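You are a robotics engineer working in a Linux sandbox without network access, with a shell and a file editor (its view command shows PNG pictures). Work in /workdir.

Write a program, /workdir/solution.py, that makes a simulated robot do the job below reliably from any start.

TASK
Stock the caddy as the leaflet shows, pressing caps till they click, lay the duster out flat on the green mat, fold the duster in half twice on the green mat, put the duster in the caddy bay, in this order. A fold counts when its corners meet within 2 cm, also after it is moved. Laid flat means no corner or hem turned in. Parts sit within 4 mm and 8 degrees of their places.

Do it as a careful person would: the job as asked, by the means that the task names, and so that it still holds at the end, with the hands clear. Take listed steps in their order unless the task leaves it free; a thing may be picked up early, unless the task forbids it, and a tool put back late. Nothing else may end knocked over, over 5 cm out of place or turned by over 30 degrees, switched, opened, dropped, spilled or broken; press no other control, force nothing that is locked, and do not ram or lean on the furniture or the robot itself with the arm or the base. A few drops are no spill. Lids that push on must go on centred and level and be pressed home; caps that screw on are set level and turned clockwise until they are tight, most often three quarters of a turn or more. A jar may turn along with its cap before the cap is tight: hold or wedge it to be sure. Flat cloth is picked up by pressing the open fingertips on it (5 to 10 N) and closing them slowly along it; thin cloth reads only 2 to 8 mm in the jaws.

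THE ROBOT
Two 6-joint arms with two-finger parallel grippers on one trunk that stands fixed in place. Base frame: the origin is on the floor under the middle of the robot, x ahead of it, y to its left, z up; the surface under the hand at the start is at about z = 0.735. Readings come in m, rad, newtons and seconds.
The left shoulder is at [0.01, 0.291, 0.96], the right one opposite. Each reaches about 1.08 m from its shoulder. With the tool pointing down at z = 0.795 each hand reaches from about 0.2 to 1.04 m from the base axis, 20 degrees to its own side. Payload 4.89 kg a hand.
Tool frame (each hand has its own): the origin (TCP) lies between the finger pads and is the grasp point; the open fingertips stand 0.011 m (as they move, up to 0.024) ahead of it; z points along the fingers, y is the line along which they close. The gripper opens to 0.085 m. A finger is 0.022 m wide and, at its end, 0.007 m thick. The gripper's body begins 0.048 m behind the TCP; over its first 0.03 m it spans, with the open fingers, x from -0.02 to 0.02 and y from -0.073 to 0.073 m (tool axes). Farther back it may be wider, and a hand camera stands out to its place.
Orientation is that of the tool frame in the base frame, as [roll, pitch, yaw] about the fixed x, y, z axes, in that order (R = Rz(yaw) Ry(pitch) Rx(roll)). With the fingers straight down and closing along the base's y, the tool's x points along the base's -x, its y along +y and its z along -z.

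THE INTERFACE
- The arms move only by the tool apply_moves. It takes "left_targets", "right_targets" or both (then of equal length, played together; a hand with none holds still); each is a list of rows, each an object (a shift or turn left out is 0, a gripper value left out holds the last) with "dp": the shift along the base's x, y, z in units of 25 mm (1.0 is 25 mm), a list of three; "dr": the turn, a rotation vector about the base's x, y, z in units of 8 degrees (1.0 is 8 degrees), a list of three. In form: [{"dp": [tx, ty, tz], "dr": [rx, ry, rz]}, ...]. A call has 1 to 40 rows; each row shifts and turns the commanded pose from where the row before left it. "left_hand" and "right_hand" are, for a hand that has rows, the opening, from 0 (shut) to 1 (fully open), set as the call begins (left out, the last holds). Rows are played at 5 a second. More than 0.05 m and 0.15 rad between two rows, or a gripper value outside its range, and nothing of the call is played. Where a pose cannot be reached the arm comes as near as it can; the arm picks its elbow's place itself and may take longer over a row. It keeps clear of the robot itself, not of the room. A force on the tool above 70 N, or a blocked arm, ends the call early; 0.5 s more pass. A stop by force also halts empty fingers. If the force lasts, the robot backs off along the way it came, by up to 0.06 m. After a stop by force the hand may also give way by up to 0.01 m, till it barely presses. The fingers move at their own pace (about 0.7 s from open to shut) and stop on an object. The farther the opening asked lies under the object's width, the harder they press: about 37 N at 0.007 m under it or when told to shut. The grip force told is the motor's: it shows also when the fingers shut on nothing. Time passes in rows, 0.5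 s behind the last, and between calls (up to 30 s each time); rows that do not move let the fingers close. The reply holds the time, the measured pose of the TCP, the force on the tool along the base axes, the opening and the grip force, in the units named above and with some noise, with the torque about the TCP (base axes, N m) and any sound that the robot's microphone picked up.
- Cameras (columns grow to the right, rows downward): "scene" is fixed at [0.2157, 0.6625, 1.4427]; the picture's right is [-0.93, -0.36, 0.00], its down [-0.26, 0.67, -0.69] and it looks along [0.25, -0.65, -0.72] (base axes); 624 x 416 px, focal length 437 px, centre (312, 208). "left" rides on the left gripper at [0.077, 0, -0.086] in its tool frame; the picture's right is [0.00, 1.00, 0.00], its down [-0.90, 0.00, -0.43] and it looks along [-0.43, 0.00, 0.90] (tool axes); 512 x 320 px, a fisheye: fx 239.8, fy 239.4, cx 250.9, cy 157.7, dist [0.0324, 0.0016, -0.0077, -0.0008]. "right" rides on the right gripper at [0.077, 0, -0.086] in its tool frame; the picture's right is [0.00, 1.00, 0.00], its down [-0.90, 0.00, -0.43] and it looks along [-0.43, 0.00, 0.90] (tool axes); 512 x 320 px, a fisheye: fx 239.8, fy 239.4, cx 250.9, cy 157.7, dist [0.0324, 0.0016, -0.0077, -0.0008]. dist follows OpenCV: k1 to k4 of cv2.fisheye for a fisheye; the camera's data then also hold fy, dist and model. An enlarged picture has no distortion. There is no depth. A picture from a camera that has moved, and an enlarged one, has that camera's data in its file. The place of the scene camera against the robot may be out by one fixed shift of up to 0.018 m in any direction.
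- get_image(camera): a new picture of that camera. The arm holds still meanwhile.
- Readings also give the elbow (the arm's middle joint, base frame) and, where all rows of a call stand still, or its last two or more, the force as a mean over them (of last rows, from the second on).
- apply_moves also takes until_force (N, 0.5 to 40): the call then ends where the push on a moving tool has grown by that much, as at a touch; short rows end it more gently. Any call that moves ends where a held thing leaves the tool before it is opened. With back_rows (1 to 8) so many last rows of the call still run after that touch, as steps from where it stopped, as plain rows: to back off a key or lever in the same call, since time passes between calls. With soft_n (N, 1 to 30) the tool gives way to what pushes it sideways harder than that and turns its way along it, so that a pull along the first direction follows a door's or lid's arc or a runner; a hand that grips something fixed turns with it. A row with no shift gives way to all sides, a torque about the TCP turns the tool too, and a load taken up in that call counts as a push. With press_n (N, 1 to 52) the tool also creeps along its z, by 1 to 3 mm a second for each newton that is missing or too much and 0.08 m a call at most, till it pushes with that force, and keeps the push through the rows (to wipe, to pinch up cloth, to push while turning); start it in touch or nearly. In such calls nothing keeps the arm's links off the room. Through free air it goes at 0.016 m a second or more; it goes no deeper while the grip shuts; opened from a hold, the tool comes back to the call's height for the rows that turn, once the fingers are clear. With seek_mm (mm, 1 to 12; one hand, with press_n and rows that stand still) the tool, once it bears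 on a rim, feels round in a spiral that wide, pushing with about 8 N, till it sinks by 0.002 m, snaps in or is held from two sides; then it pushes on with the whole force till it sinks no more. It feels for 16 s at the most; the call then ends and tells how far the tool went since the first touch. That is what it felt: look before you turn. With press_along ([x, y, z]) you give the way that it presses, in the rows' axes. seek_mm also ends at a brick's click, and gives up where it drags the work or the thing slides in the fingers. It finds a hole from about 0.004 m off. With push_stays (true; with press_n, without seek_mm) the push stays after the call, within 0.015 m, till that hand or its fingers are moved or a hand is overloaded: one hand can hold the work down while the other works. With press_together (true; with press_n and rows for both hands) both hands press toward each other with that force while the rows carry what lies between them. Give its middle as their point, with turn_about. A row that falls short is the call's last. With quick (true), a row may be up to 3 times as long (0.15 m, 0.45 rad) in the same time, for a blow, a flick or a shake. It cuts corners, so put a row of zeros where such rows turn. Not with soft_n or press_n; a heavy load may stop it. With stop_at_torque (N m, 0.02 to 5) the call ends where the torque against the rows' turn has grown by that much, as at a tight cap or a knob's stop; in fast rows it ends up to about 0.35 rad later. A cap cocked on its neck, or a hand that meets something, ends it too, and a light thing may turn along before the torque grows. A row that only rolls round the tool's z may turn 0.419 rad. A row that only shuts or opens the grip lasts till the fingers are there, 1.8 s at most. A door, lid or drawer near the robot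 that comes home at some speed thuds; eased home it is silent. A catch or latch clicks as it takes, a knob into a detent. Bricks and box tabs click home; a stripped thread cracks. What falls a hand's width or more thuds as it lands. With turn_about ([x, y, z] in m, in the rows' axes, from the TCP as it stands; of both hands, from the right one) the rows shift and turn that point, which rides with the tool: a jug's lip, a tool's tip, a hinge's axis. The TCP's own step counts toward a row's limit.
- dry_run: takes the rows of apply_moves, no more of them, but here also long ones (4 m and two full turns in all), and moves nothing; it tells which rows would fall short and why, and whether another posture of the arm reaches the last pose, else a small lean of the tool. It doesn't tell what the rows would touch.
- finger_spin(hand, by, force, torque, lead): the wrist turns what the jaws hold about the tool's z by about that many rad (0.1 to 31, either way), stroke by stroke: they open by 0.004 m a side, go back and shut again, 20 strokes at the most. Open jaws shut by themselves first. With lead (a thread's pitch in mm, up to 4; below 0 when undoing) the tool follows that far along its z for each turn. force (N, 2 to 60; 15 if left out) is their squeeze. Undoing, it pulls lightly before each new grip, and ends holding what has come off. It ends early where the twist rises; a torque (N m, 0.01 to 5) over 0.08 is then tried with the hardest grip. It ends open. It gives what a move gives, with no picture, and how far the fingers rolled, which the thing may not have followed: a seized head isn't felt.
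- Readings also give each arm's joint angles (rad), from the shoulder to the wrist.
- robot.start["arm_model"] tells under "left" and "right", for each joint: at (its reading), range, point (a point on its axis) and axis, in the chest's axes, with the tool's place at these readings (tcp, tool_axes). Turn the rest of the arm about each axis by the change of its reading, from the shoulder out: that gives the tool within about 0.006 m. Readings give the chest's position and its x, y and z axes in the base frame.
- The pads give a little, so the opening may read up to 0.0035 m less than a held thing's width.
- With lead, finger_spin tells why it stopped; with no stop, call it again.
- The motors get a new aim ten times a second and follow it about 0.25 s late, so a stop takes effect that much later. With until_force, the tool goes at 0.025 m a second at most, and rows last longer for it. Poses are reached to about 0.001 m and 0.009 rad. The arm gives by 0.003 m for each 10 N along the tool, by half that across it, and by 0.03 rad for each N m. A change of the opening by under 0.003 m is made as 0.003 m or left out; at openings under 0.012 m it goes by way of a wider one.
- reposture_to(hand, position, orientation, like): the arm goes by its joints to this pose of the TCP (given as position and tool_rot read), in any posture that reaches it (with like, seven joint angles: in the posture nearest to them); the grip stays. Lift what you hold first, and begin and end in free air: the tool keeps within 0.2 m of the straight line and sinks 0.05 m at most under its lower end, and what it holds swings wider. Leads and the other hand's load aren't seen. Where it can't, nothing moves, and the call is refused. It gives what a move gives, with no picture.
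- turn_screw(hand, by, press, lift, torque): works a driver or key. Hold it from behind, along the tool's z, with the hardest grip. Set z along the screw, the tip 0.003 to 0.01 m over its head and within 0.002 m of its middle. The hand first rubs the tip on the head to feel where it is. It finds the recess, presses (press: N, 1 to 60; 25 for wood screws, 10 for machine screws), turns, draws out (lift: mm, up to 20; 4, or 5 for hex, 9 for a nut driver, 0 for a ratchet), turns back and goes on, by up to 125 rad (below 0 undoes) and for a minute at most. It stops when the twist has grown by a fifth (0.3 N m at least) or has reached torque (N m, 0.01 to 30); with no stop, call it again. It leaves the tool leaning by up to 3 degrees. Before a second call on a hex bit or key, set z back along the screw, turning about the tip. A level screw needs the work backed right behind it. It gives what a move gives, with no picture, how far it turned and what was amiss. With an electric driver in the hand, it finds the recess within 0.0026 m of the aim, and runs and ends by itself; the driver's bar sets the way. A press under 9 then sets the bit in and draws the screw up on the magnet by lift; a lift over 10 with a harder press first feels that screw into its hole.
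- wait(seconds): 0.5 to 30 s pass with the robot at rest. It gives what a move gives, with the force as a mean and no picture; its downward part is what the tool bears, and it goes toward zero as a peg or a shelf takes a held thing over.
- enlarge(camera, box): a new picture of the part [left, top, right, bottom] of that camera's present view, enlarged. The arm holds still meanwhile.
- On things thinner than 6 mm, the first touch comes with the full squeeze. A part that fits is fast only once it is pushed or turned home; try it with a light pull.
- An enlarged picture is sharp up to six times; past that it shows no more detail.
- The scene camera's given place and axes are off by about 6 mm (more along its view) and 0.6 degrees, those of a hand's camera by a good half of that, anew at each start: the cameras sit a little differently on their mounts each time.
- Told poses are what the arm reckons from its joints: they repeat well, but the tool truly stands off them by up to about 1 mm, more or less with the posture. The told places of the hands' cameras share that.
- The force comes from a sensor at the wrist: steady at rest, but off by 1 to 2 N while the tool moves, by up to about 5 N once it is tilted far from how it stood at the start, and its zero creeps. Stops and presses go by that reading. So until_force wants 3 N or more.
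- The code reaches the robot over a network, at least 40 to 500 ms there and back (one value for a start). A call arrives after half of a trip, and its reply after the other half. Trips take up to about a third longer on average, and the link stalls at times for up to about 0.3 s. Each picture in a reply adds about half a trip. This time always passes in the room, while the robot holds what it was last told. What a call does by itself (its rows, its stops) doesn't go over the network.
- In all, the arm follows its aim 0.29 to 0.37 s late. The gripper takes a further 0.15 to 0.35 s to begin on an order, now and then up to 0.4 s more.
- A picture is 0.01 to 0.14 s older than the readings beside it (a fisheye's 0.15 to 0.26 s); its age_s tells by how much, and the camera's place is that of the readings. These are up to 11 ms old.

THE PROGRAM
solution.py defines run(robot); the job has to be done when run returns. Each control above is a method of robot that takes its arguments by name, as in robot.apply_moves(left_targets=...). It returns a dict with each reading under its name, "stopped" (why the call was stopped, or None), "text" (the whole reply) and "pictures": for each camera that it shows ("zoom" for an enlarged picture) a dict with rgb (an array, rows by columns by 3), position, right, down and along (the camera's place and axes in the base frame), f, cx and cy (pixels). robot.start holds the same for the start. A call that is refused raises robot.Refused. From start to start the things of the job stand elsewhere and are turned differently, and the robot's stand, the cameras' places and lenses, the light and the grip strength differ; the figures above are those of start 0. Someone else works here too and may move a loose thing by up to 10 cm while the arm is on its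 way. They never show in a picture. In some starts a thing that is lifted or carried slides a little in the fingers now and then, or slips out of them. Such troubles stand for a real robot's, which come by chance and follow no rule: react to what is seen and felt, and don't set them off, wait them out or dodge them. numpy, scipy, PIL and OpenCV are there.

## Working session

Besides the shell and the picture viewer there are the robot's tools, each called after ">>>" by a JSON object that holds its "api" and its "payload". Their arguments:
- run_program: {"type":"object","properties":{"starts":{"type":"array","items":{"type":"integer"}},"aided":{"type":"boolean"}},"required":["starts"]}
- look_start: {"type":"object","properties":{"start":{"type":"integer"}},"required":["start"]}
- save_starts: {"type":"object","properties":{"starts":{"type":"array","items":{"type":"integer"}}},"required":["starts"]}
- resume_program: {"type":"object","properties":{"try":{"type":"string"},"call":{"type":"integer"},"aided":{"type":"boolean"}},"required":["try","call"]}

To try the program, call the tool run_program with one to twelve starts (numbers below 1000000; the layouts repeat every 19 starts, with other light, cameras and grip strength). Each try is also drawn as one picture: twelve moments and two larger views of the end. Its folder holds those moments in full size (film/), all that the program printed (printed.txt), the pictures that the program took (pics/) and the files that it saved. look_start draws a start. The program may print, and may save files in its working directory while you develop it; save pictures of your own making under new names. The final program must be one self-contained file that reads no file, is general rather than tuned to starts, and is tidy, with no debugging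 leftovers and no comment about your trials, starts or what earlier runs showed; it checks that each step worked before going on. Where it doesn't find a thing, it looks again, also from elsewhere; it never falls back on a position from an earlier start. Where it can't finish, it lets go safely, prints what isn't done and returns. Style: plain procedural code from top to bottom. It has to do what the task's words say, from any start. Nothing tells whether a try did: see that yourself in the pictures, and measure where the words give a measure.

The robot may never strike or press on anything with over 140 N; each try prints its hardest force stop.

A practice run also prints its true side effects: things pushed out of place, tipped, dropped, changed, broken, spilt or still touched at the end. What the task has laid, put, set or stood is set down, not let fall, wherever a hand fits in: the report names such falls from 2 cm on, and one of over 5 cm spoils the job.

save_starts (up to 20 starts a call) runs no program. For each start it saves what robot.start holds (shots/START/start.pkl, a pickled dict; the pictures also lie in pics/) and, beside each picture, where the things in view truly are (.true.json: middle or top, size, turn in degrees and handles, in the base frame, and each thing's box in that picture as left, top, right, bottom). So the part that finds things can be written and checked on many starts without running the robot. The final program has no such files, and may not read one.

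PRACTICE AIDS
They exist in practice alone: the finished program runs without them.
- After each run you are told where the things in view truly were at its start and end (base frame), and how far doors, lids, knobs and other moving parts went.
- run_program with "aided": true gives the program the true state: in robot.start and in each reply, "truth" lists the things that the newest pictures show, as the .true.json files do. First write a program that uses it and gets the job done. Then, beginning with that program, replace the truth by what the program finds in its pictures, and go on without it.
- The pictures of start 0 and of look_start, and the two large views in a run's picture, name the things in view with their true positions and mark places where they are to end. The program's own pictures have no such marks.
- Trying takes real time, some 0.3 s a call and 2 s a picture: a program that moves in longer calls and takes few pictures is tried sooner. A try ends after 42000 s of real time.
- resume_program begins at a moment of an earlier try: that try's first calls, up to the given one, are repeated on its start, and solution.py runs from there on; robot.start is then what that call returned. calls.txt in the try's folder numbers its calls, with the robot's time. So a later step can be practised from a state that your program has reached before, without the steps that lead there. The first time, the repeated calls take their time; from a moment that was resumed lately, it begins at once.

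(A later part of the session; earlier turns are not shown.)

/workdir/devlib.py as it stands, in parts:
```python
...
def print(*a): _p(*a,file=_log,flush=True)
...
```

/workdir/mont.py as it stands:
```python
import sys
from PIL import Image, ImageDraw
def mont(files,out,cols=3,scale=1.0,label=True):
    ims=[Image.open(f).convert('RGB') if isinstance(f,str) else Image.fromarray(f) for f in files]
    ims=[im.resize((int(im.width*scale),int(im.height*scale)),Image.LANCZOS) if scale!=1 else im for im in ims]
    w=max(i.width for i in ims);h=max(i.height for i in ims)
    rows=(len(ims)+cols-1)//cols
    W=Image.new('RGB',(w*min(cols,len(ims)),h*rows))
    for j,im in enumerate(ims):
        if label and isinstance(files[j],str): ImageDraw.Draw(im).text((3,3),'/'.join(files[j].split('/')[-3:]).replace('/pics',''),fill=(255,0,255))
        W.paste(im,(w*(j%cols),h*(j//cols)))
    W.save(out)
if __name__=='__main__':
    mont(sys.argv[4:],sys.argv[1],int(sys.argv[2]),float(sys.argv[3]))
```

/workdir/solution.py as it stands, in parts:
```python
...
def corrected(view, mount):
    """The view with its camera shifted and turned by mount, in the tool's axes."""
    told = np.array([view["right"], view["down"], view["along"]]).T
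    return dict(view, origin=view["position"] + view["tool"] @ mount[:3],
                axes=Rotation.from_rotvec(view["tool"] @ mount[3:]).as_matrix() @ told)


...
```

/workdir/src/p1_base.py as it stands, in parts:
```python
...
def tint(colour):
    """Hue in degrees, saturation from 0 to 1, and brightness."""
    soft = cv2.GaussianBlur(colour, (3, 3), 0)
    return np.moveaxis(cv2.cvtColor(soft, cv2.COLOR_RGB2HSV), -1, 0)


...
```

>>> {"api": "run_program", "payload": {"starts": [2,3,7,10,11,12,14,15,24,28,35,32], "aided": true}}

```text
start 2: the program ran to its end; ended at 101 s after 75 calls; force stops 0; side effects: none; picture: runs/013_start2/film.png
truly, at the start (base frame, m): cleaning caddy middle [0.475, -0.072, 0.749], turned 140.0 degrees; cleaner bottle middle [0.577, -0.262, 0.779], turned 0.0 degrees; swab tube middle [0.833, -0.131, 0.77], turned 77.0 degrees; dusting brush middle [0.528, -0.29, 0.775], turned 178.0 degrees; air blower middle [0.412, -0.404, 0.787], turned 27.0 degrees; bottle cap middle [0.669, -0.326, 0.747], turned -144.0 degrees; tube cap middle [0.627, -0.388, 0.745], turned 21.0 degrees; brush cap middle [0.844, -0.256, 0.749], turned -104.0 degrees; duster middle [0.736, -0.087, 0.755], its own corners [[0.677, -0.132, 0.736], [0.651, -0.062, 0.756], [0.822, -0.056, 0.736], [0.803, -0.14, 0.743]], 23% lying open; green mat top [0.515, 0.222, 0.737], turned -85.0 degrees; caddy bay top [0.49, -0.053, 0.742], turned 140.0 degrees; leaflet middle [0.847, 0.241, 0.868], turned -86.0 degrees; channel knob middle [0.537, -0.479, 0.745], turned 95.0 degrees; short antenna middle [0.704, -0.443, 0.784], turned 95.0 degrees; radio housing middle [0.641, -0.519, 0.795], turned -85.0 degrees; antenna holder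 middle [0.704, -0.443, 0.747], turned -85.0 degrees
truly, at the end (base frame, m): cleaning caddy middle [0.475, -0.072, 0.749], turned 140.0 degrees; cleaner bottle middle [0.577, -0.262, 0.779], turned 0.0 degrees; swab tube middle [0.833, -0.131, 0.77], turned 77.0 degrees; dusting brush middle [0.528, -0.29, 0.775], turned 178.0 degrees; air blower middle [0.412, -0.404, 0.787], turned 27.0 degrees; bottle cap middle [0.669, -0.326, 0.747], turned -144.0 degrees; tube cap middle [0.627, -0.388, 0.745], turned 21.0 degrees; brush cap middle [0.844, -0.256, 0.749], turned -104.0 degrees; duster middle [0.736, -0.087, 0.755], its own corners [[0.677, -0.132, 0.736], [0.651, -0.062, 0.756], [0.822, -0.056, 0.736], [0.803, -0.14, 0.743]], 23% lying open; green mat top [0.515, 0.222, 0.737], turned -85.0 degrees; caddy bay top [0.49, -0.053, 0.742], turned 140.0 degrees; short antenna middle [0.704, -0.443, 0.784], turned 95.0 degrees; antenna holder middle [0.704, -0.443, 0.747], turned -85.0 degrees; red tape gun middle [0.455, 0.532, 0.764], turned 15.0 degrees; radio housing middle [0.641, -0.519, 0.795], turned -85.0 degrees; spares carton right wall middle [0.42, 0.745, 0.74], turned to 2.0 degrees (shut 90.0, open 0.0)
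truly, parts that move: spares carton right wall turns from 90 (shut) to 0 (open) degrees: 2 at the start, 2 to 2 on the way, 2 at the end; spares carton right top flap turns from 90 (shut) to 0 (open) degrees: -0 at the start, -0 to -0 on the way, -0 at the end; spares carton back wall turns from 90 (shut) to 0 (open) degrees: 178 at the start, 178 to 178 on the way, 178 at the end; spares carton back top flap turns from 90 (shut) to 0 (open) degrees: 0 at the start, 0 to 0 on the way, 0 at the end

start 3: the program ran to its end; ended at 102 s after 78 calls; force stops 0; side effects: none; picture: runs/013_start3/film.png
truly, at the start (base frame, m): cleaning caddy middle [0.483, -0.076, 0.749], turned -8.0 degrees; cleaner bottle middle [0.679, -0.266, 0.779], turned 90.0 degrees; swab tube middle [0.621, -0.363, 0.77], turned -79.0 degrees; dusting brush middle [0.394, -0.436, 0.775], turned -48.0 degrees; air blower middle [0.46, -0.406, 0.787], turned -134.0 degrees; bottle cap middle [0.475, -0.286, 0.747], turned 101.0 degrees; tube cap middle [0.686, -0.358, 0.745], turned 106.0 degrees; brush cap middle [0.829, -0.255, 0.749], turned -89.0 degrees; duster middle [0.73, -0.116, 0.755], its own corners [[0.672, -0.162, 0.736], [0.645, -0.092, 0.756], [0.816, -0.084, 0.736], [0.798, -0.168, 0.743]], 23% lying open; green mat top [0.505, 0.19, 0.737], turned -84.0 degrees; caddy bay top [0.48, -0.1, 0.742], turned -8.0 degrees; channel knob middle [0.536, -0.51, 0.745], turned 96.0 degrees; radio housing middle [0.641, -0.549, 0.795], turned -84.0 degrees; short antenna middle [0.703, -0.472, 0.784], turned 96.0 degrees; volume knob middle [0.515, -0.593, 0.743], turned 96.0 degrees; antenna holder middle [0.703, -0.472, 0.747], turned -84.0 degrees
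truly, at the end (base frame, m): cleaning caddy middle [0.483, -0.076, 0.749], turned -8.0 degrees; cleaner bottle middle [0.679, -0.266, 0.779], turned 90.0 degrees; swab tube middle [0.621, -0.363, 0.77], turned -79.0 degrees; dusting brush middle [0.394, -0.436, 0.775], turned -48.0 degrees; air blower middle [0.46, -0.406, 0.787], turned -134.0 degrees; bottle cap middle [0.475, -0.286, 0.747], turned 101.0 degrees; tube cap middle [0.686, -0.358, 0.745], turned 106.0 degrees; brush cap middle [0.829, -0.255, 0.749], turned -89.0 degrees; duster middle [0.73, -0.116, 0.755], its own corners [[0.672, -0.162, 0.736], [0.645, -0.092, 0.756], [0.816, -0.084, 0.736], [0.798, -0.168, 0.743]], 23% lying open; green mat top [0.505, 0.19, 0.737], turned -84.0 degrees; caddy bay top [0.48, -0.1, 0.742], turned -8.0 degrees; short antenna middle [0.703, -0.472, 0.784], turned 96.0 degrees; antenna holder middle [0.703, -0.472, 0.747], turned -84.0 degrees; red tape gun middle [0.441, 0.499, 0.764], turned 16.0 degrees; radio housing middle [0.641, -0.549, 0.795], turned -84.0 degrees; spares carton right wall middle [0.403, 0.712, 0.74], turned to 2.0 degrees (shut 90.0, open 0.0)
truly, parts that move: spares carton right wall turns from 90 (shut) to 0 (open) degrees: 2 at the start, 2 to 2 on the way, 2 at the end; spares carton right top flap turns from 90 (shut) to 0 (open) degrees: -0 at the start, -0 to -0 on the way, -0 at the end; spares carton back wall turns from 90 (shut) to 0 (open) degrees: 178 at the start, 178 to 178 on the way, 178 at the end; spares carton back top flap turns from 90 (shut) to 0 (open) degrees: 0 at the start, 0 to 0 on the way, 0 at the end

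start 7: the program ran to its end; ended at 123 s after 75 calls; force stops 0; side effects: none; picture: runs/013_start7/film.png
truly, at the start (base frame, m): cleaning caddy middle [0.384, -0.002, 0.749], turned -139.0 degrees; cleaner bottle middle [0.674, -0.213, 0.779], turned -175.0 degrees; swab tube middle [0.334, -0.25, 0.77], turned 103.0 degrees; dusting brush middle [0.44, -0.383, 0.775], turned 88.0 degrees; air blower middle [0.49, -0.305, 0.787], turned -16.0 degrees; bottle cap middle [0.261, -0.252, 0.747], turned 122.0 degrees; tube cap middle [0.351, -0.376, 0.745], turned 124.0 degrees; brush cap middle [0.694, -0.37, 0.749], turned 123.0 degrees; duster middle [0.668, -0.136, 0.751], its own corners [[0.597, -0.162, 0.736], [0.562, -0.099, 0.748], [0.751, -0.135, 0.736], [0.731, -0.206, 0.736]], 27% lying open; green mat top [0.455, 0.22, 0.737], turned -91.0 degrees; caddy bay top [0.368, 0.016, 0.742], turned -139.0 degrees; short antenna middle [0.564, -0.463, 0.784], turned 89.0 degrees; antenna holder middle [0.564, -0.463, 0.747], turned -91.0 degrees; radio housing middle [0.493, -0.531, 0.795], turned -91.0 degrees; leaflet middle [0.787, 0.184, 0.868], turned -90.0 degrees; channel knob middle [0.394, -0.479, 0.745], turned 89.0 degrees
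truly, at the end (base frame, m): cleaning caddy middle [0.384, -0.002, 0.749], turned -139.0 degrees; cleaner bottle middle [0.674, -0.213, 0.779], turned -175.0 degrees; swab tube middle [0.334, -0.25, 0.77], turned 103.0 degrees; dusting brush middle [0.44, -0.383, 0.775], turned 88.0 degrees; air blower middle [0.49, -0.305, 0.787], turned -16.0 degrees; bottle cap middle [0.261, -0.252, 0.747], turned 122.0 degrees; tube cap middle [0.351, -0.376, 0.745], turned 124.0 degrees; brush cap middle [0.694, -0.37, 0.749], turned 123.0 degrees; duster middle [0.668, -0.136, 0.751], its own corners [[0.597, -0.162, 0.736], [0.562, -0.099, 0.748], [0.751, -0.135, 0.736], [0.731, -0.206, 0.736]], 27% lying open; green mat top [0.455, 0.22, 0.737], turned -91.0 degrees; caddy bay top [0.368, 0.016, 0.742], turned -139.0 degrees; short antenna middle [0.564, -0.463, 0.784], turned 89.0 degrees; antenna holder middle [0.564, -0.463, 0.747], turned -91.0 degrees; radio housing middle [0.493, -0.531, 0.795], turned -91.0 degrees; red tape gun middle [0.432, 0.535, 0.764], turned 9.0 degrees; leaflet middle [0.772, -0.708, 0.868], turned -91.0 degrees
truly, parts that move: spares carton right wall turns from 90 (shut) to 0 (open) degrees: 2 at the start, 2 to 2 on the way, 2 at the end; spares carton right top flap turns from 90 (shut) to 0 (open) degrees: -0 at the start, -0 to -0 on the way, -0 at the end; spares carton back wall turns from 90 (shut) to 0 (open) degrees: 178 at the start, 178 to 178 on the way, 178 at the end; spares carton back top flap turns from 90 (shut) to 0 (open) degrees: 0 at the start, 0 to 0 on the way, 0 at the end

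start 10: the program ran to its end; ended at 125 s after 78 calls; force stops 0; side effects: none; picture: runs/013_start10/film.png
truly, at the start (base frame, m): cleaning caddy middle [0.559, -0.126, 0.749], turned -173.0 degrees; cleaner bottle middle [0.831, -0.364, 0.779], turned -97.0 degrees; swab tube middle [0.428, -0.458, 0.77], turned 99.0 degrees; dusting brush middle [0.749, -0.344, 0.775], turned 35.0 degrees; air blower middle [0.669, -0.457, 0.787], turned 7.0 degrees; bottle cap middle [0.688, -0.343, 0.747], turned 108.0 degrees; tube cap middle [0.62, -0.521, 0.745], turned -6.0 degrees; brush cap middle [0.437, -0.565, 0.749], turned 157.0 degrees; duster middle [0.78, -0.197, 0.755], its own corners [[0.716, -0.236, 0.736], [0.698, -0.163, 0.756], [0.869, -0.175, 0.736], [0.841, -0.257, 0.743]], 23% lying open; green mat top [0.593, 0.134, 0.737], turned -91.0 degrees; caddy bay top [0.556, -0.102, 0.742], turned -173.0 degrees; channel knob middle [0.541, -0.566, 0.745], turned 89.0 degrees; radio housing middle [0.64, -0.617, 0.795], turned -91.0 degrees; short antenna middle [0.711, -0.548, 0.784], turned 89.0 degrees; volume knob middle [0.51, -0.646, 0.743], turned 89.0 degrees; antenna holder middle [0.711, -0.548, 0.747], turned -91.0 degrees
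truly, at the end (base frame, m): cleaning caddy middle [0.559, -0.126, 0.749], turned -173.0 degrees; cleaner bottle middle [0.831, -0.364, 0.779], turned -97.0 degrees; swab tube middle [0.428, -0.458, 0.77], turned 99.0 degrees; dusting brush middle [0.749, -0.344, 0.775], turned 35.0 degrees; air blower middle [0.669, -0.457, 0.787], turned 7.0 degrees; bottle cap middle [0.688, -0.343, 0.747], turned 108.0 degrees; tube cap middle [0.62, -0.521, 0.745], turned -6.0 degrees; brush cap middle [0.437, -0.565, 0.749], turned 157.0 degrees; duster middle [0.78, -0.197, 0.755], its own corners [[0.716, -0.236, 0.736], [0.698, -0.163, 0.756], [0.869, -0.175, 0.736], [0.841, -0.257, 0.743]], 23% lying open; green mat top [0.593, 0.134, 0.737], turned -91.0 degrees; caddy bay top [0.556, -0.102, 0.742], turned -173.0 degrees; channel knob middle [0.541, -0.566, 0.745], turned 89.0 degrees; volume knob middle [0.51, -0.646, 0.743], turned 89.0 degrees; radio housing middle [0.64, -0.617, 0.795], turned -91.0 degrees; short antenna middle [0.711, -0.548, 0.784], turned 89.0 degrees; antenna holder middle [0.711, -0.548, 0.747], turned -91.0 degrees
truly, parts that move: spares carton right bottom flap turns from 90 (shut) to 0 (open) degrees: -0 at the start, -0 to -0 on the way, -0 at the end; spares carton back bottom flap turns from 90 (shut) to 0 (open) degrees: 0 at the start, 0 to 0 on the way, 0 at the end; spares carton right wall turns from 90 (shut) to 0 (open) degrees: 2 at the start, 2 to 2 on the way, 2 at the end; spares carton back wall turns from 90 (shut) to 0 (open) degrees: 178 at the start, 178 to 178 on the way, 178 at the end

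start 11: the program ran to its end; ended at 140 s after 75 calls; force stops 0; side effects: none; picture: runs/013_start11/film.png
truly, at the start (base frame, m): cleaning caddy middle [0.452, 0.062, 0.749], turned -106.0 degrees; cleaner bottle middle [0.529, -0.115, 0.779], turned 40.0 degrees; swab tube middle [0.666, -0.192, 0.77], turned -98.0 degrees; dusting brush middle [0.401, -0.302, 0.775], turned 24.0 degrees; air blower middle [0.541, -0.282, 0.787], turned -162.0 degrees; bottle cap middle [0.403, -0.122, 0.747], turned -128.0 degrees; tube cap middle [0.336, -0.199, 0.745], turned 25.0 degrees; brush cap middle [0.763, -0.317, 0.749], turned -132.0 degrees; duster middle [0.693, -0.084, 0.755], its own corners [[0.641, -0.099, 0.736], [0.617, -0.038, 0.736], [0.718, -0.108, 0.784], [0.728, -0.184, 0.736]], 20% lying open; green mat top [0.537, 0.274, 0.737], turned -93.0 degrees; caddy bay top [0.428, 0.069, 0.742], turned -106.0 degrees; short antenna middle [0.62, -0.413, 0.784], turned 87.0 degrees; radio housing middle [0.546, -0.478, 0.795], turned -93.0 degrees; antenna holder middle [0.62, -0.413, 0.747], turned -93.0 degrees; channel knob middle [0.449, -0.422, 0.745], turned 87.0 degrees; leaflet middle [0.874, 0.237, 0.868], turned -94.0 degrees
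truly, at the end (base frame, m): cleaning caddy middle [0.452, 0.062, 0.749], turned -106.0 degrees; cleaner bottle middle [0.529, -0.115, 0.779], turned 40.0 degrees; swab tube middle [0.666, -0.192, 0.77], turned -98.0 degrees; dusting brush middle [0.401, -0.302, 0.775], turned 24.0 degrees; air blower middle [0.541, -0.282, 0.787], turned -162.0 degrees; bottle cap middle [0.403, -0.122, 0.747], turned -128.0 degrees; tube cap middle [0.336, -0.199, 0.745], turned 25.0 degrees; brush cap middle [0.763, -0.317, 0.749], turned -132.0 degrees; duster middle [0.693, -0.084, 0.755], its own corners [[0.641, -0.099, 0.736], [0.617, -0.038, 0.736], [0.718, -0.108, 0.784], [0.728, -0.184, 0.736]], 20% lying open; green mat top [0.537, 0.274, 0.737], turned -93.0 degrees; caddy bay top [0.428, 0.069, 0.742], turned -106.0 degrees; short antenna middle [0.62, -0.413, 0.784], turned 87.0 degrees; antenna holder middle [0.62, -0.413, 0.747], turned -93.0 degrees; radio housing middle [0.546, -0.478, 0.795], turned -93.0 degrees; red tape gun middle [0.525, 0.589, 0.764], turned 7.0 degrees; leaflet middle [0.819, -0.665, 0.868], turned -93.0 degrees
truly, parts that move: spares carton right bottom flap turns from 90 (shut) to 0 (open) degrees: -0 at the start, -0 to -0 on the way, -0 at the end; spares carton right wall turns from 90 (shut) to 0 (open) degrees: 2 at the start, 2 to 2 on the way, 2 at the end; spares carton back bottom flap turns from 90 (shut) to 0 (open) degrees: 0 at the start, 0 to 0 on the way, 0 at the end; spares carton back wall turns from 90 (shut) to 0 (open) degrees: 178 at the start, 178 to 178 on the way, 178 at the end

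start 12: the program ran to its end; ended at 140 s after 78 calls; force stops 0; side effects: none; picture: runs/013_start12/film.png
truly, at the start (base frame, m): cleaning caddy middle [0.51, -0.046, 0.749], turned -133.0 degrees; cleaner bottle middle [0.51, -0.388, 0.779], turned -142.0 degrees; swab tube middle [0.443, -0.385, 0.77], turned 68.0 degrees; dusting brush middle [0.419, -0.248, 0.775], turned -148.0 degrees; air blower middle [0.821, -0.299, 0.787], turned -164.0 degrees; bottle cap middle [0.57, -0.284, 0.747], turned 70.0 degrees; tube cap middle [0.73, -0.301, 0.745], turned -172.0 degrees; brush cap middle [0.637, -0.398, 0.749], turned -9.0 degrees; duster middle [0.789, -0.116, 0.756], its own corners [[0.737, -0.14, 0.736], [0.707, -0.078, 0.739], [0.842, -0.135, 0.736], [0.823, -0.209, 0.736]], 20% lying open; green mat top [0.587, 0.231, 0.737], turned -91.0 degrees; caddy bay top [0.492, -0.029, 0.742], turned -133.0 degrees; short antenna middle [0.7, -0.451, 0.784], turned 89.0 degrees; radio housing middle [0.629, -0.519, 0.795], turned -91.0 degrees; channel knob middle [0.53, -0.468, 0.745], turned 89.0 degrees; antenna holder middle [0.7, -0.451, 0.747], turned -91.0 degrees; leaflet middle [0.927, 0.229, 0.868], turned -91.0 degrees
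truly, at the end (base frame, m): cleaning caddy middle [0.51, -0.046, 0.749], turned -133.0 degrees; cleaner bottle middle [0.51, -0.388, 0.779], turned -142.0 degrees; swab tube middle [0.443, -0.385, 0.77], turned 68.0 degrees; dusting brush middle [0.419, -0.248, 0.775], turned -148.0 degrees; air blower middle [0.821, -0.299, 0.787], turned -164.0 degrees; bottle cap middle [0.57, -0.284, 0.747], turned 70.0 degrees; tube cap middle [0.73, -0.301, 0.745], turned -172.0 degrees; brush cap middle [0.637, -0.398, 0.749], turned -9.0 degrees; duster middle [0.789, -0.116, 0.756], its own corners [[0.737, -0.14, 0.736], [0.707, -0.078, 0.739], [0.842, -0.135, 0.736], [0.823, -0.209, 0.736]], 20% lying open; green mat top [0.587, 0.231, 0.737], turned -91.0 degrees; caddy bay top [0.492, -0.029, 0.742], turned -133.0 degrees; short antenna middle [0.7, -0.451, 0.784], turned 89.0 degrees; radio housing middle [0.629, -0.519, 0.795], turned -91.0 degrees; antenna holder middle [0.7, -0.451, 0.747], turned -91.0 degrees; channel knob middle [0.53, -0.468, 0.745], turned 89.0 degrees; volume knob middle [0.499, -0.547, 0.743], turned 89.0 degrees
truly, parts that move: spares carton right bottom flap turns from 90 (shut) to 0 (open) degrees: -0 at the start, -0 to -0 on the way, -0 at the end; spares carton right wall turns from 90 (shut) to 0 (open) degrees: 2 at the start, 2 to 2 on the way, 2 at the end; spares carton back bottom flap turns from 90 (shut) to 0 (open) degrees: 0 at the start, 0 to 0 on the way, 0 at the end; spares carton back wall turns from 90 (shut) to 0 (open) degrees: 178 at the start, 178 to 178 on the way, 178 at the end

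start 14: the program ran to its end; ended at 150 s after 78 calls; force stops 0; side effects: none; picture: runs/013_start14/film.png
truly, at the start (base frame, m): cleaning caddy middle [0.534, 0.063, 0.749], turned 19.0 degrees; cleaner bottle middle [0.713, -0.251, 0.779], turned -138.0 degrees; swab tube middle [0.533, -0.123, 0.77], turned -13.0 degrees; dusting brush middle [0.603, -0.288, 0.775], turned 60.0 degrees; air blower middle [0.459, -0.228, 0.787], turned -78.0 degrees; bottle cap middle [0.647, -0.16, 0.747], turned -66.0 degrees; tube cap middle [0.443, -0.14, 0.745], turned -32.0 degrees; brush cap middle [0.673, -0.327, 0.749], turned -81.0 degrees; duster middle [0.798, -0.026, 0.752], its own corners [[0.732, -0.074, 0.736], [0.708, 0.011, 0.744], [0.853, -0.033, 0.736], [0.829, -0.119, 0.736]], 24% lying open; green mat top [0.603, 0.316, 0.737], turned -88.0 degrees; caddy bay top [0.542, 0.04, 0.742], turned 19.0 degrees; leaflet middle [0.931, 0.306, 0.868], turned -90.0 degrees; channel knob middle [0.578, -0.385, 0.745], turned 92.0 degrees; radio housing middle [0.679, -0.433, 0.795], turned -88.0 degrees; short antenna middle [0.747, -0.361, 0.784], turned 92.0 degrees; antenna holder middle [0.747, -0.361, 0.747], turned -88.0 degrees
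truly, at the end (base frame, m): cleaning caddy middle [0.534, 0.063, 0.749], turned 19.0 degrees; cleaner bottle middle [0.713, -0.251, 0.779], turned -138.0 degrees; swab tube middle [0.533, -0.123, 0.77], turned -13.0 degrees; dusting brush middle [0.603, -0.288, 0.775], turned 60.0 degrees; air blower middle [0.459, -0.228, 0.787], turned -78.0 degrees; bottle cap middle [0.647, -0.16, 0.747], turned -66.0 degrees; tube cap middle [0.443, -0.14, 0.745], turned -32.0 degrees; brush cap middle [0.673, -0.327, 0.749], turned -81.0 degrees; duster middle [0.798, -0.026, 0.752], its own corners [[0.732, -0.074, 0.736], [0.708, 0.011, 0.744], [0.853, -0.033, 0.736], [0.829, -0.119, 0.736]], 24% lying open; green mat top [0.603, 0.316, 0.737], turned -88.0 degrees; caddy bay top [0.542, 0.04, 0.742], turned 19.0 degrees; short antenna middle [0.747, -0.361, 0.784], turned 92.0 degrees; radio housing middle [0.679, -0.433, 0.795], turned -88.0 degrees; antenna holder middle [0.747, -0.361, 0.747], turned -88.0 degrees; channel knob middle [0.578, -0.385, 0.745], turned 92.0 degrees; volume knob middle [0.55, -0.466, 0.743], turned 92.0 degrees
truly, parts that move: spares carton right bottom flap turns from 90 (shut) to 0 (open) degrees: -0 at the start, -0 to -0 on the way, -0 at the end

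start 15: the program ran to its end; ended at 108 s after 81 calls; force stops 0; side effects: none; picture: runs/013_start15/film.png
truly, at the start (base frame, m): cleaning caddy middle [0.554, -0.035, 0.749], turned 65.0 degrees; cleaner bottle middle [0.503, -0.372, 0.779], turned 90.0 degrees; swab tube middle [0.669, -0.415, 0.77], turned 64.0 degrees; dusting brush middle [0.461, -0.317, 0.775], turned 146.0 degrees; air blower middle [0.444, -0.248, 0.787], turned -83.0 degrees; bottle cap middle [0.675, -0.221, 0.747], turned -176.0 degrees; tube cap middle [0.771, -0.16, 0.745], turned 12.0 degrees; brush cap middle [0.562, -0.463, 0.749], turned 28.0 degrees; duster middle [0.839, -0.075, 0.754], its own corners [[0.751, -0.135, 0.741], [0.757, -0.052, 0.742], [0.9, -0.083, 0.756], [0.885, -0.158, 0.736]], 20% lying open; green mat top [0.58, 0.242, 0.737], turned -84.0 degrees; caddy bay top [0.576, -0.045, 0.742], turned 65.0 degrees; channel knob middle [0.613, -0.458, 0.745], turned 96.0 degrees; short antenna middle [0.78, -0.419, 0.784], turned 96.0 degrees; radio housing middle [0.718, -0.497, 0.795], turned -84.0 degrees; antenna holder middle [0.78, -0.419, 0.747], turned -84.0 degrees; volume knob middle [0.593, -0.541, 0.743], turned 96.0 degrees
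truly, at the end (base frame, m): cleaning caddy middle [0.554, -0.035, 0.749], turned 65.0 degrees; cleaner bottle middle [0.503, -0.372, 0.779], turned 90.0 degrees; swab tube middle [0.669, -0.415, 0.77], turned 64.0 degrees; dusting brush middle [0.461, -0.317, 0.775], turned 146.0 degrees; air blower middle [0.444, -0.248, 0.787], turned -83.0 degrees; bottle cap middle [0.675, -0.221, 0.747], turned -176.0 degrees; tube cap middle [0.771, -0.16, 0.745], turned 12.0 degrees; brush cap middle [0.562, -0.463, 0.749], turned 28.0 degrees; duster middle [0.839, -0.075, 0.754], its own corners [[0.751, -0.135, 0.741], [0.757, -0.052, 0.742], [0.9, -0.083, 0.756], [0.885, -0.158, 0.736]], 20% lying open; green mat top [0.58, 0.242, 0.737], turned -84.0 degrees; caddy bay top [0.576, -0.045, 0.742], turned 65.0 degrees; channel knob middle [0.613, -0.458, 0.745], turned 96.0 degrees; volume knob middle [0.593, -0.541, 0.743], turned 96.0 degrees; radio housing middle [0.718, -0.497, 0.795], turned -84.0 degrees; short antenna middle [0.78, -0.419, 0.784], turned 96.0 degrees; antenna holder middle [0.78, -0.419, 0.747], turned -84.0 degrees
truly, parts that move: spares carton right wall turns from 90 (shut) to 0 (open) degrees: 2 at the start, 2 to 2 on the way, 2 at the end; spares carton right bottom flap turns from 90 (shut) to 0 (open) degrees: -0 at the start, -0 to -0 on the way, -0 at the end; spares carton back wall turns from 90 (shut) to 0 (open) degrees: 178 at the start, 178 to 178 on the way, 178 at the end; spares carton back bottom flap turns from 90 (shut) to 0 (open) degrees: 0 at the start, 0 to 0 on the way, 0 at the end

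start 24: the program ran to its end; ended at 120 s after 78 calls; force stops 0; side effects: none; picture: runs/013_start24/film.png
truly, at the start (base frame, m): cleaning caddy middle [0.469, -0.051, 0.749], turned 176.0 degrees; cleaner bottle middle [0.514, -0.304, 0.779], turned -54.0 degrees; swab tube middle [0.421, -0.316, 0.77], turned -65.0 degrees; dusting brush middle [0.62, -0.139, 0.775], turned -63.0 degrees; air blower middle [0.795, -0.251, 0.787], turned 152.0 degrees; bottle cap middle [0.701, -0.277, 0.747], turned -35.0 degrees; tube cap middle [0.576, -0.314, 0.745], turned 58.0 degrees; brush cap middle [0.74, -0.372, 0.749], turned 121.0 degrees; duster middle [0.774, -0.115, 0.755], its own corners [[0.708, -0.15, 0.736], [0.695, -0.076, 0.756], [0.865, -0.099, 0.736], [0.831, -0.179, 0.743]], 23% lying open; green mat top [0.609, 0.227, 0.737], turned -94.0 degrees; caddy bay top [0.471, -0.027, 0.742], turned 176.0 degrees; short antenna middle [0.683, -0.461, 0.784], turned 86.0 degrees; radio housing middle [0.608, -0.525, 0.795], turned -94.0 degrees; channel knob middle [0.512, -0.468, 0.745], turned 86.0 degrees; antenna holder middle [0.683, -0.461, 0.747], turned -94.0 degrees; leaflet middle [0.944, 0.161, 0.868], turned -94.0 degrees
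truly, at the end (base frame, m): cleaning caddy middle [0.469, -0.051, 0.749], turned 176.0 degrees; cleaner bottle middle [0.514, -0.304, 0.779], turned -54.0 degrees; swab tube middle [0.421, -0.316, 0.77], turned -65.0 degrees; dusting brush middle [0.62, -0.139, 0.775], turned -63.0 degrees; air blower middle [0.795, -0.251, 0.787], turned 152.0 degrees; bottle cap middle [0.701, -0.277, 0.747], turned -35.0 degrees; tube cap middle [0.576, -0.314, 0.745], turned 58.0 degrees; brush cap middle [0.74, -0.372, 0.749], turned 121.0 degrees; duster middle [0.774, -0.115, 0.755], its own corners [[0.708, -0.15, 0.736], [0.695, -0.076, 0.756], [0.865, -0.099, 0.736], [0.831, -0.179, 0.743]], 23% lying open; green mat top [0.609, 0.227, 0.737], turned -94.0 degrees; caddy bay top [0.471, -0.027, 0.742], turned 176.0 degrees; short antenna middle [0.683, -0.461, 0.784], turned 86.0 degrees; antenna holder middle [0.683, -0.461, 0.747], turned -94.0 degrees; radio housing middle [0.608, -0.525, 0.795], turned -94.0 degrees; channel knob middle [0.512, -0.468, 0.745], turned 86.0 degrees; volume knob middle [0.476, -0.545, 0.743], turned 86.0 degrees
truly, parts that move: spares carton right bottom flap turns from 90 (shut) to 0 (open) degrees: -0 at the start, -0 to -0 on the way, -0 at the end; spares carton back bottom flap turns from 90 (shut) to 0 (open) degrees: 0 at the start, 0 to 0 on the way, 0 at the end; spares carton right wall turns from 90 (shut) to 0 (open) degrees: 2 at the start, 2 to 2 on the way, 2 at the end; spares carton back wall turns from 90 (shut) to 0 (open) degrees: 178 at the start, 178 to 178 on the way, 178 at the end

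start 28: the program ran to its end; ended at 104 s after 78 calls; force stops 0; side effects: none; picture: runs/013_start28/film.png
truly, at the start (base frame, m): cleaning caddy middle [0.499, 0.014, 0.749], turned 22.0 degrees; cleaner bottle middle [0.436, -0.324, 0.779], turned 172.0 degrees; swab tube middle [0.665, -0.183, 0.77], turned -115.0 degrees; dusting brush middle [0.682, -0.348, 0.775], turned 102.0 degrees; air blower middle [0.781, -0.234, 0.787], turned -26.0 degrees; bottle cap middle [0.403, -0.267, 0.747], turned -64.0 degrees; tube cap middle [0.487, -0.407, 0.745], turned -170.0 degrees; brush cap middle [0.392, -0.182, 0.749], turned 173.0 degrees; duster middle [0.791, -0.118, 0.756], its own corners [[0.739, -0.153, 0.736], [0.708, -0.086, 0.736], [0.819, -0.141, 0.784], [0.84, -0.211, 0.736]], 20% lying open; green mat top [0.544, 0.23, 0.737], turned -86.0 degrees; caddy bay top [0.509, -0.009, 0.742], turned 22.0 degrees; leaflet middle [0.884, 0.216, 0.868], turned -86.0 degrees; short antenna middle [0.719, -0.438, 0.784], turned 94.0 degrees; radio housing middle [0.655, -0.513, 0.795], turned -86.0 degrees; channel knob middle [0.551, -0.471, 0.745], turned 94.0 degrees; antenna holder middle [0.719, -0.438, 0.747], turned -86.0 degrees
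truly, at the end (base frame, m): cleaning caddy middle [0.499, 0.014, 0.749], turned 22.0 degrees; cleaner bottle middle [0.436, -0.324, 0.779], turned 172.0 degrees; swab tube middle [0.665, -0.183, 0.77], turned -115.0 degrees; dusting brush middle [0.682, -0.348, 0.775], turned 102.0 degrees; air blower middle [0.781, -0.234, 0.787], turned -26.0 degrees; bottle cap middle [0.403, -0.267, 0.747], turned -64.0 degrees; tube cap middle [0.487, -0.407, 0.745], turned -170.0 degrees; brush cap middle [0.392, -0.182, 0.749], turned 173.0 degrees; duster middle [0.791, -0.118, 0.756], its own corners [[0.739, -0.153, 0.736], [0.708, -0.086, 0.736], [0.819, -0.141, 0.784], [0.84, -0.211, 0.736]], 20% lying open; green mat top [0.544, 0.23, 0.737], turned -86.0 degrees; caddy bay top [0.509, -0.009, 0.742], turned 22.0 degrees; red tape gun middle [0.489, 0.541, 0.764], turned 14.0 degrees; channel knob middle [0.551, -0.471, 0.745], turned 94.0 degrees; spares carton right wall middle [0.459, 0.755, 0.74], turned to 2.0 degrees (shut 90.0, open 0.0); spares carton right bottom flap middle [0.369, 0.749, 0.74], turned to -0.0 degrees (shut 90.0, open 0.0); spares carton back wall middle [0.456, 0.79, 0.747], turned to 178.0 degrees (shut 90.0, open 0.0)
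truly, parts that move: spares carton right wall turns from 90 (shut) to 0 (open) degrees: 2 at the start, 2 to 2 on the way, 2 at the end; spares carton right bottom flap turns from 90 (shut) to 0 (open) degrees: -0 at the start, -0 to -0 on the way, -0 at the end; spares carton back wall turns from 90 (shut) to 0 (open) degrees: 178 at the start, 178 to 178 on the way, 178 at the end; spares carton right top flap turns from 90 (shut) to 0 (open) degrees: -0 at the start, -0 to -0 on the way, -0 at the end

start 35: the program ran to its end; ended at 106 s after 78 calls; force stops 0; side effects: none; picture: runs/013_start35/film.png
truly, at the start (base frame, m): cleaning caddy middle [0.445, -0.045, 0.749], turned -131.0 degrees; cleaner bottle middle [0.32, -0.412, 0.779], turned -7.0 degrees; swab tube middle [0.314, -0.276, 0.77], turned 110.0 degrees; dusting brush middle [0.401, -0.341, 0.775], turned -1.0 degrees; air blower middle [0.781, -0.395, 0.787], turned 36.0 degrees; bottle cap middle [0.494, -0.422, 0.747], turned -166.0 degrees; tube cap middle [0.39, -0.429, 0.745], turned 147.0 degrees; brush cap middle [0.514, -0.288, 0.749], turned -146.0 degrees; duster middle [0.692, -0.175, 0.754], its own corners [[0.586, -0.208, 0.748], [0.606, -0.134, 0.751], [0.77, -0.174, 0.736], [0.746, -0.242, 0.738]], 23% lying open; green mat top [0.533, 0.199, 0.737], turned -95.0 degrees; caddy bay top [0.427, -0.029, 0.742], turned -131.0 degrees; short antenna middle [0.596, -0.49, 0.784], turned 85.0 degrees; radio housing middle [0.52, -0.553, 0.795], turned -95.0 degrees; antenna holder middle [0.596, -0.49, 0.747], turned -95.0 degrees; channel knob middle [0.425, -0.495, 0.745], turned 85.0 degrees; leaflet middle [0.86, 0.146, 0.868], turned -96.0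 degrees
truly, at the end (base frame, m): cleaning caddy middle [0.445, -0.045, 0.749], turned -131.0 degrees; cleaner bottle middle [0.32, -0.412, 0.779], turned -7.0 degrees; swab tube middle [0.314, -0.276, 0.77], turned 110.0 degrees; dusting brush middle [0.401, -0.341, 0.775], turned -1.0 degrees; air blower middle [0.781, -0.395, 0.787], turned 36.0 degrees; bottle cap middle [0.494, -0.422, 0.747], turned -166.0 degrees; tube cap middle [0.39, -0.429, 0.745], turned 147.0 degrees; brush cap middle [0.514, -0.288, 0.749], turned -146.0 degrees; duster middle [0.692, -0.175, 0.754], its own corners [[0.586, -0.208, 0.748], [0.606, -0.134, 0.751], [0.77, -0.174, 0.736], [0.746, -0.242, 0.738]], 23% lying open; green mat top [0.533, 0.199, 0.737], turned -95.0 degrees; caddy bay top [0.427, -0.029, 0.742], turned -131.0 degrees; short antenna middle [0.596, -0.49, 0.784], turned 85.0 degrees; antenna holder middle [0.596, -0.49, 0.747], turned -95.0 degrees; channel knob middle [0.425, -0.495, 0.745], turned 85.0 degrees; radio housing middle [0.52, -0.553, 0.795], turned -95.0 degrees; volume knob middle [0.388, -0.571, 0.743], turned 85.0 degrees
truly, parts that move: spares carton right bottom flap turns from 90 (shut) to 0 (open) degrees: -0 at the start, -0 to -0 on the way, -0 at the end; spares carton right wall turns from 90 (shut) to 0 (open) degrees: 2 at the start, 2 to 2 on the way, 2 at the end; spares carton back bottom flap turns from 90 (shut) to 0 (open) degrees: 0 at the start, 0 to 0 on the way, 0 at the end; spares carton back wall turns from 90 (shut) to 0 (open) degrees: 178 at the start, 178 to 178 on the way, 178 at the end

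start 32: the program ran to its end; ended at 121 s after 75 calls; force stops 0; side effects: none; picture: runs/013_start32/film.png
truly, at the start (base frame, m): cleaning caddy middle [0.543, 0.019, 0.749], turned -172.0 degrees; cleaner bottle middle [0.684, -0.173, 0.779], turned -92.0 degrees; swab tube middle [0.467, -0.287, 0.77], turned -89.0 degrees; dusting brush middle [0.835, -0.236, 0.775], turned 44.0 degrees; air blower middle [0.563, -0.196, 0.787], turned 171.0 degrees; bottle cap middle [0.6, -0.303, 0.747], turned -79.0 degrees; tube cap middle [0.436, -0.193, 0.745], turned -112.0 degrees; brush cap middle [0.824, -0.129, 0.749], turned 153.0 degrees; duster middle [0.834, -0.021, 0.755], its own corners [[0.775, -0.066, 0.736], [0.749, 0.004, 0.756], [0.92, 0.01, 0.736], [0.901, -0.074, 0.743]], 23% lying open; green mat top [0.612, 0.288, 0.737], turned -84.0 degrees; caddy bay top [0.54, 0.043, 0.742], turned -172.0 degrees; channel knob middle [0.636, -0.413, 0.745], turned 96.0 degrees; radio housing middle [0.74, -0.453, 0.795], turned -84.0 degrees; short antenna middle [0.803, -0.377, 0.784], turned 96.0 degrees; volume knob middle [0.614, -0.496, 0.743], turned 96.0 degrees; antenna holder middle [0.803, -0.377, 0.747], turned -84.0 degrees
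truly, at the end (base frame, m): cleaning caddy middle [0.543, 0.019, 0.749], turned -172.0 degrees; cleaner bottle middle [0.684, -0.173, 0.779], turned -92.0 degrees; swab tube middle [0.467, -0.287, 0.77], turned -89.0 degrees; dusting brush middle [0.835, -0.236, 0.775], turned 44.0 degrees; air blower middle [0.563, -0.196, 0.787], turned 171.0 degrees; bottle cap middle [0.6, -0.303, 0.747], turned -79.0 degrees; tube cap middle [0.436, -0.193, 0.745], turned -112.0 degrees; brush cap middle [0.824, -0.129, 0.749], turned 153.0 degrees; duster middle [0.834, -0.021, 0.755], its own corners [[0.775, -0.066, 0.736], [0.749, 0.004, 0.756], [0.92, 0.01, 0.736], [0.901, -0.074, 0.743]], 23% lying open; green mat top [0.612, 0.288, 0.737], turned -84.0 degrees; caddy bay top [0.54, 0.043, 0.742], turned -172.0 degrees; short antenna middle [0.803, -0.377, 0.784], turned 96.0 degrees; antenna holder middle [0.803, -0.377, 0.747], turned -84.0 degrees; radio housing middle [0.74, -0.453, 0.795], turned -84.0 degrees; red tape gun middle [0.551, 0.597, 0.764], turned 16.0 degrees; channel knob middle [0.636, -0.413, 0.745], turned 96.0 degrees
truly, parts that move: spares carton right bottom flap turns from 90 (shut) to 0 (open) degrees: -0 at the start, -0 to -0 on the way, -0 at the end; spares carton right wall turns from 90 (shut) to 0 (open) degrees: 2 at the start, 2 to 2 on the way, 2 at the end; spares carton back bottom flap turns from 90 (shut) to 0 (open) degrees: 0 at the start, 0 to 0 on the way, 0 at the end; spares carton back wall turns from 90 (shut) to 0 (open) degrees: 178 at the start, 178 to 178 on the way, 178 at the end
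```

```bash
cd /workdir; cat runs/013_start*/log.txt | cut -c1-150 | head -20
cat > vw.py <<'EOF'
import pickle,glob,cv2,numpy as np
from mont import mont
import solution as S
def load(f,mount=None):
    d=pickle.load(open(f,'rb')); d['rgb']=cv2.imdecode(d['png'],1); d['colour']=d['rgb'].astype(np.float32); d['file']=f
    hand=min(('left','right'),key=lambda h:np.linalg.norm(np.array(d['now'][h+'_position'])-d['position'])); d['hand']=hand
    d['colour']=d['colour']*d['balance'][hand]
    return S.corrected(d,d['mount'][hand] if mount is None else mount)
def views(run,tag=''):
    return [v for v in map(load,sorted(glob.glob(f'runs/{run}/views/*.pkl'))) if v['tag'].startswith(tag)]
RUNS=[r.split('/')[-1] for r in sorted(glob.glob('runs/013_*'))]
EOF
python3 -c "
from vw import *
V=views('013_start3'); W=views('013_start14')
mont([v['rgb'] for v in V if not v['tag'].startswith('cal left')]+[v['rgb'] for v in W if v['tag'].startswith(('hover','end'))],'v/a.png',6,0.5)
"
```

```text
[126 w162 c68] DRY right hand would fall short: row 4 (row 4: joint 3 at its end (1 is at the shoulder); short by 0.109 m and 0.262 rad; no clear post
[134 w192 c75] DRY right hand would fall short: row 3 (row 3: joint 3 at its end (1 is at the shoulder); short by 0.024 m and 0.105 rad; no clear post
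[93 w138 c68] DRY right hand would fall short: row 3 (row 3: joint 3 at its end (1 is at the shoulder); short by 0.115 m and 0.244 rad; no clear postu
[111 w154 c71] DRY right hand would fall short: row 2 (row 2: joint 3 at its end (1 is at the shoulder); short by 0.038 m and 0.175 rad; no clear post
[90 w130 c68] TXT right hand out of reach, approached as far as the arm can: row 8 (row 8: joint 3 at its end (1 is at the shoulder); short by 0.004 m
[93 w132 c71] DRY right hand would fall short: row 1, 2 (row 1: joint 3 at its end (1 is at the shoulder); short by 0.059 m and 0.262 rad; no clear po
[84 w118 c50] TXT right hand out of reach, approached as far as the arm can: row 11 (row 11: joint 3 at its end (1 is at the shoulder); short by 0.013
[109 w149 c68] DRY right hand would fall short: row 3 (row 3: joint 3 at its end (1 is at the shoulder); short by 0.176 m and 0.349 rad; no clear post
[112 w173 c68] DRY right hand would fall short: row 3 (row 3: joint 3 at its end (1 is at the shoulder); short by 0.005 m and 0.017 rad; no clear post
```

View /workdir/v/a.png

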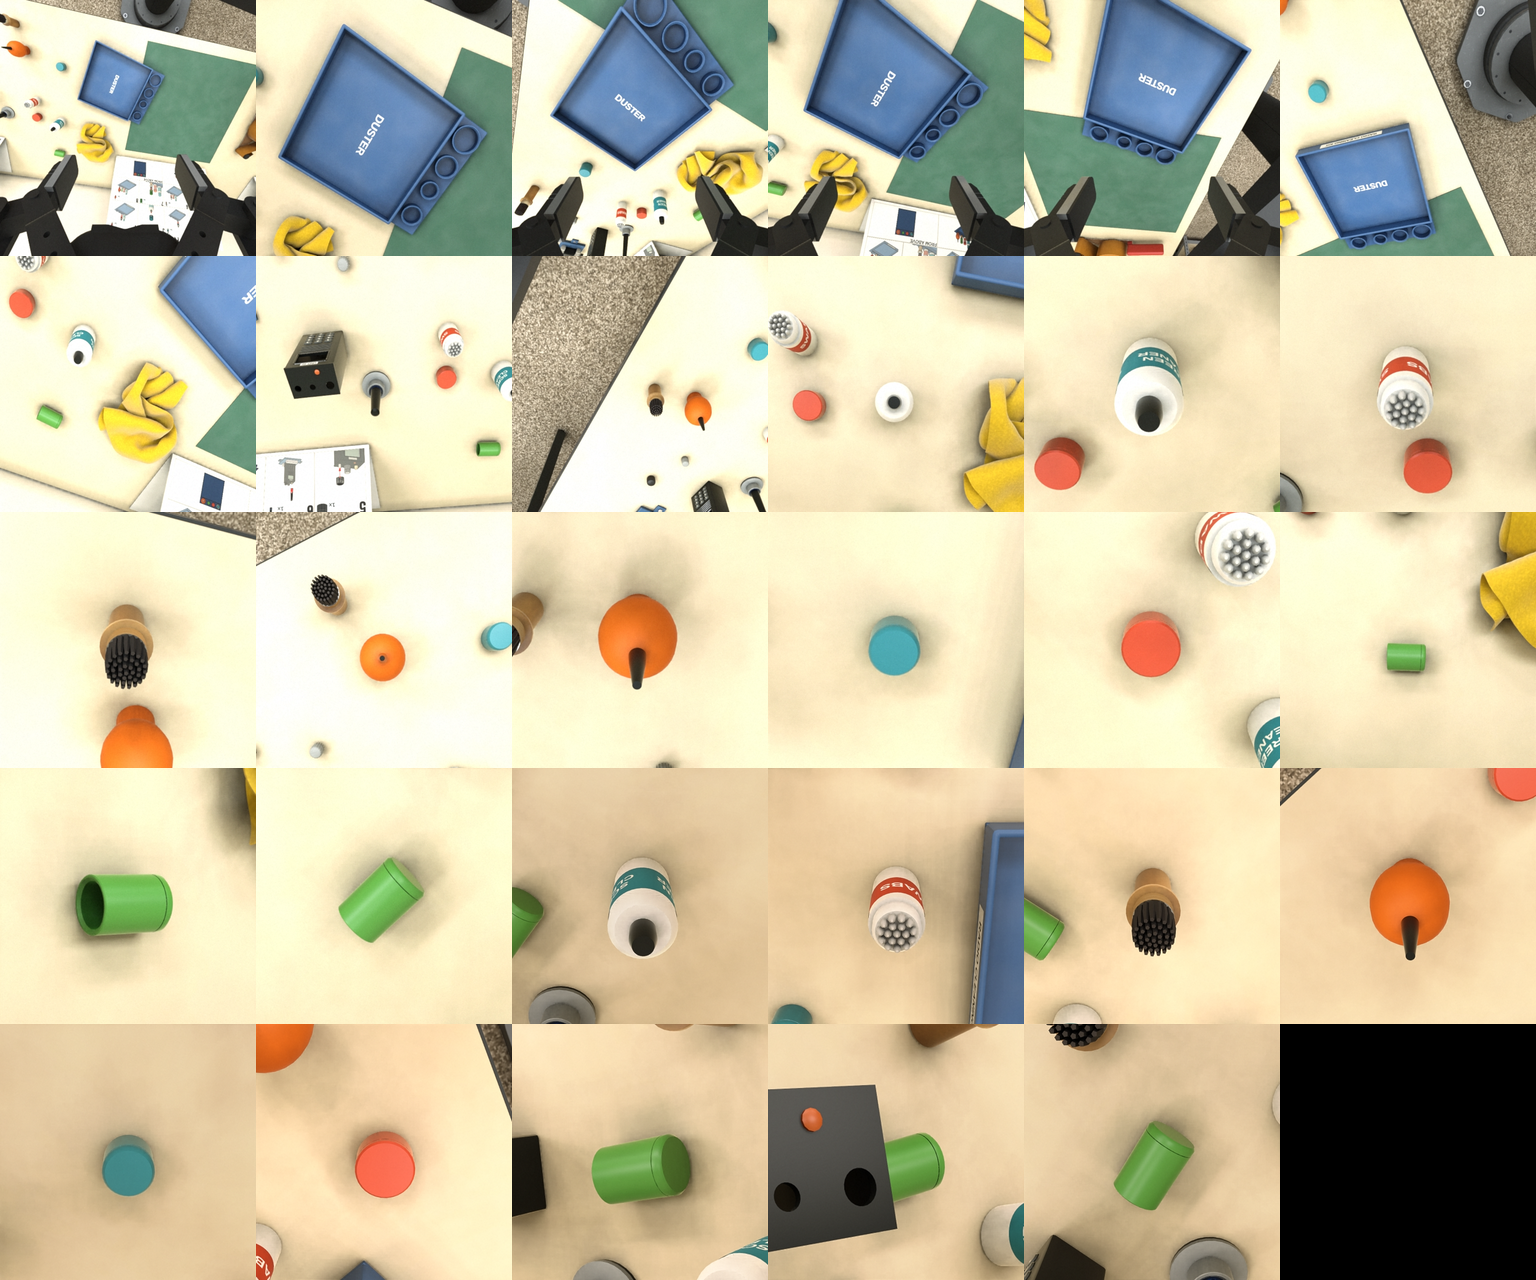

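```bash
cd /workdir && cat > colstat.py <<'EOF'
from vw import *
names={'cleaner bottle':('teal',lambda h,s,b:(h>150)&(h<215)&(s>.2)),'bottle cap':('teal',lambda h,s,b:(h>150)&(h<215)&(s>.2)),
'swab tube':('red',lambda h,s,b:((h<22)|(h>340))&(s>.45)),'tube cap':('red',lambda h,s,b:((h<22)|(h>340))&(s>.45)),'air blower':('or',lambda h,s,b:(s>.6)&(b>80)),
'dusting brush':('br',lambda h,s,b:(s>.45)&(b>80)&(h>20)),'brush cap':('gr',lambda h,s,b:(h>70)&(h<150)&(s>.3))}
for n,(c,f) in names.items():
    out=[]
    for r in RUNS:
        v=views(r,'hover '+n)[0]; h,s,b=S.tint(v['colour'][190:322,190:322]); m=f(h,s,b); h=(h+20)%360-20
        out.append([*np.percentile(h[m],[5,50,95]),*np.percentile(s[m],[10,50])*100,np.median(b[m])])
    o=np.array(out); print(n,'min',o.min(0).round(),'max',o.max(0).round())
out=[]
for r in RUNS:
    v=views(r,'hover bottle cap')[0]; h,s,b=S.tint(v['colour']); out.append([np.median(h),*np.percentile(s,[50,90])*100,np.median(b)])
print('table',np.array(out).round().astype(int).tolist())
for c,f in (('caddy',lambda h,s,b:(h>190)&(h<250)&(s>.2)),('mat',lambda h,s,b:(h>100)&(h<180)&(s>.2)),('duster',lambda h,s,b:(h>36)&(h<64)&(s>.55))):
    out=[];rgb=[]
    for r in RUNS:
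      for t in ('cal right','cal left'):
        v=views(r,t)[2]; h,s,b=S.tint(v['colour']); m=f(h,s,b)
        if m.sum()>500: out.append([*np.percentile(h[m],[5,50,95]),*np.percentile(s[m],[10,50])*100,np.median(b[m])]); q=np.median(v['colour'][m],0); rgb.append(q/q[1])
    o=np.array(out); print(c,'min',o.min(0).round(),'max',o.max(0).round(),np.mean(rgb,0).round(3),np.std(rgb,0).round(3))
EOF
python3 colstat.py
```

```text
cleaner bottle min [154. 167. 171.  23.  42.  92.] max [170. 182. 185.  32.  50. 138.]
bottle cap min [159. 178. 179.  37.  51. 131.] max [169. 186. 187.  45.  60. 177.]
swab tube min [ 10.  11.  14.  52.  71. 141.] max [ 12.  13.  19.  56.  78. 204.]
tube cap min [  8.   9.  17.  56.  65. 171.] max [ 11.  12.  19.  63.  75. 251.]
air blower min [ 21.  22.  23.  75.  84. 175.] max [ 24.  25.  26.  82.  88. 235.]
dusting brush min [ 30.  32.  33.  46.  50. 116.] max [ 34.  38.  40.  52.  59. 187.]
brush cap min [ 74.  98.  99.  40.  53. 130.] max [ 97. 109. 114.  52.  59. 187.]
table [[41, 28, 30, 209], [37, 28, 29, 216], [53, 24, 31, 255], [37, 30, 33, 228], [52, 20, 21, 240], [45, 25, 28, 252], [39, 24, 26, 200], [51, 19, 22, 222], [47, 20, 24, 254], [41, 26, 27, 209], [38, 29, 34, 242], [51, 21, 23, 205]]
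caddy min [209. 212. 215.  32.  39.  96.] max [215. 216. 219.  45.  50. 163.] [0.737 1.    1.328] [0.027 0.    0.037]
mat min [117. 123. 127.  23.  24.  87.] max [146. 149. 152.  32.  34. 139.] [0.71  1.    0.786] [0.024 0.    0.026]
duster min [ 38.  41.  44.  59.  71. 151.] max [ 45.  48.  51.  64.  80. 235.] [1.247 1.    0.274] [0.036 0.    0.022]
```

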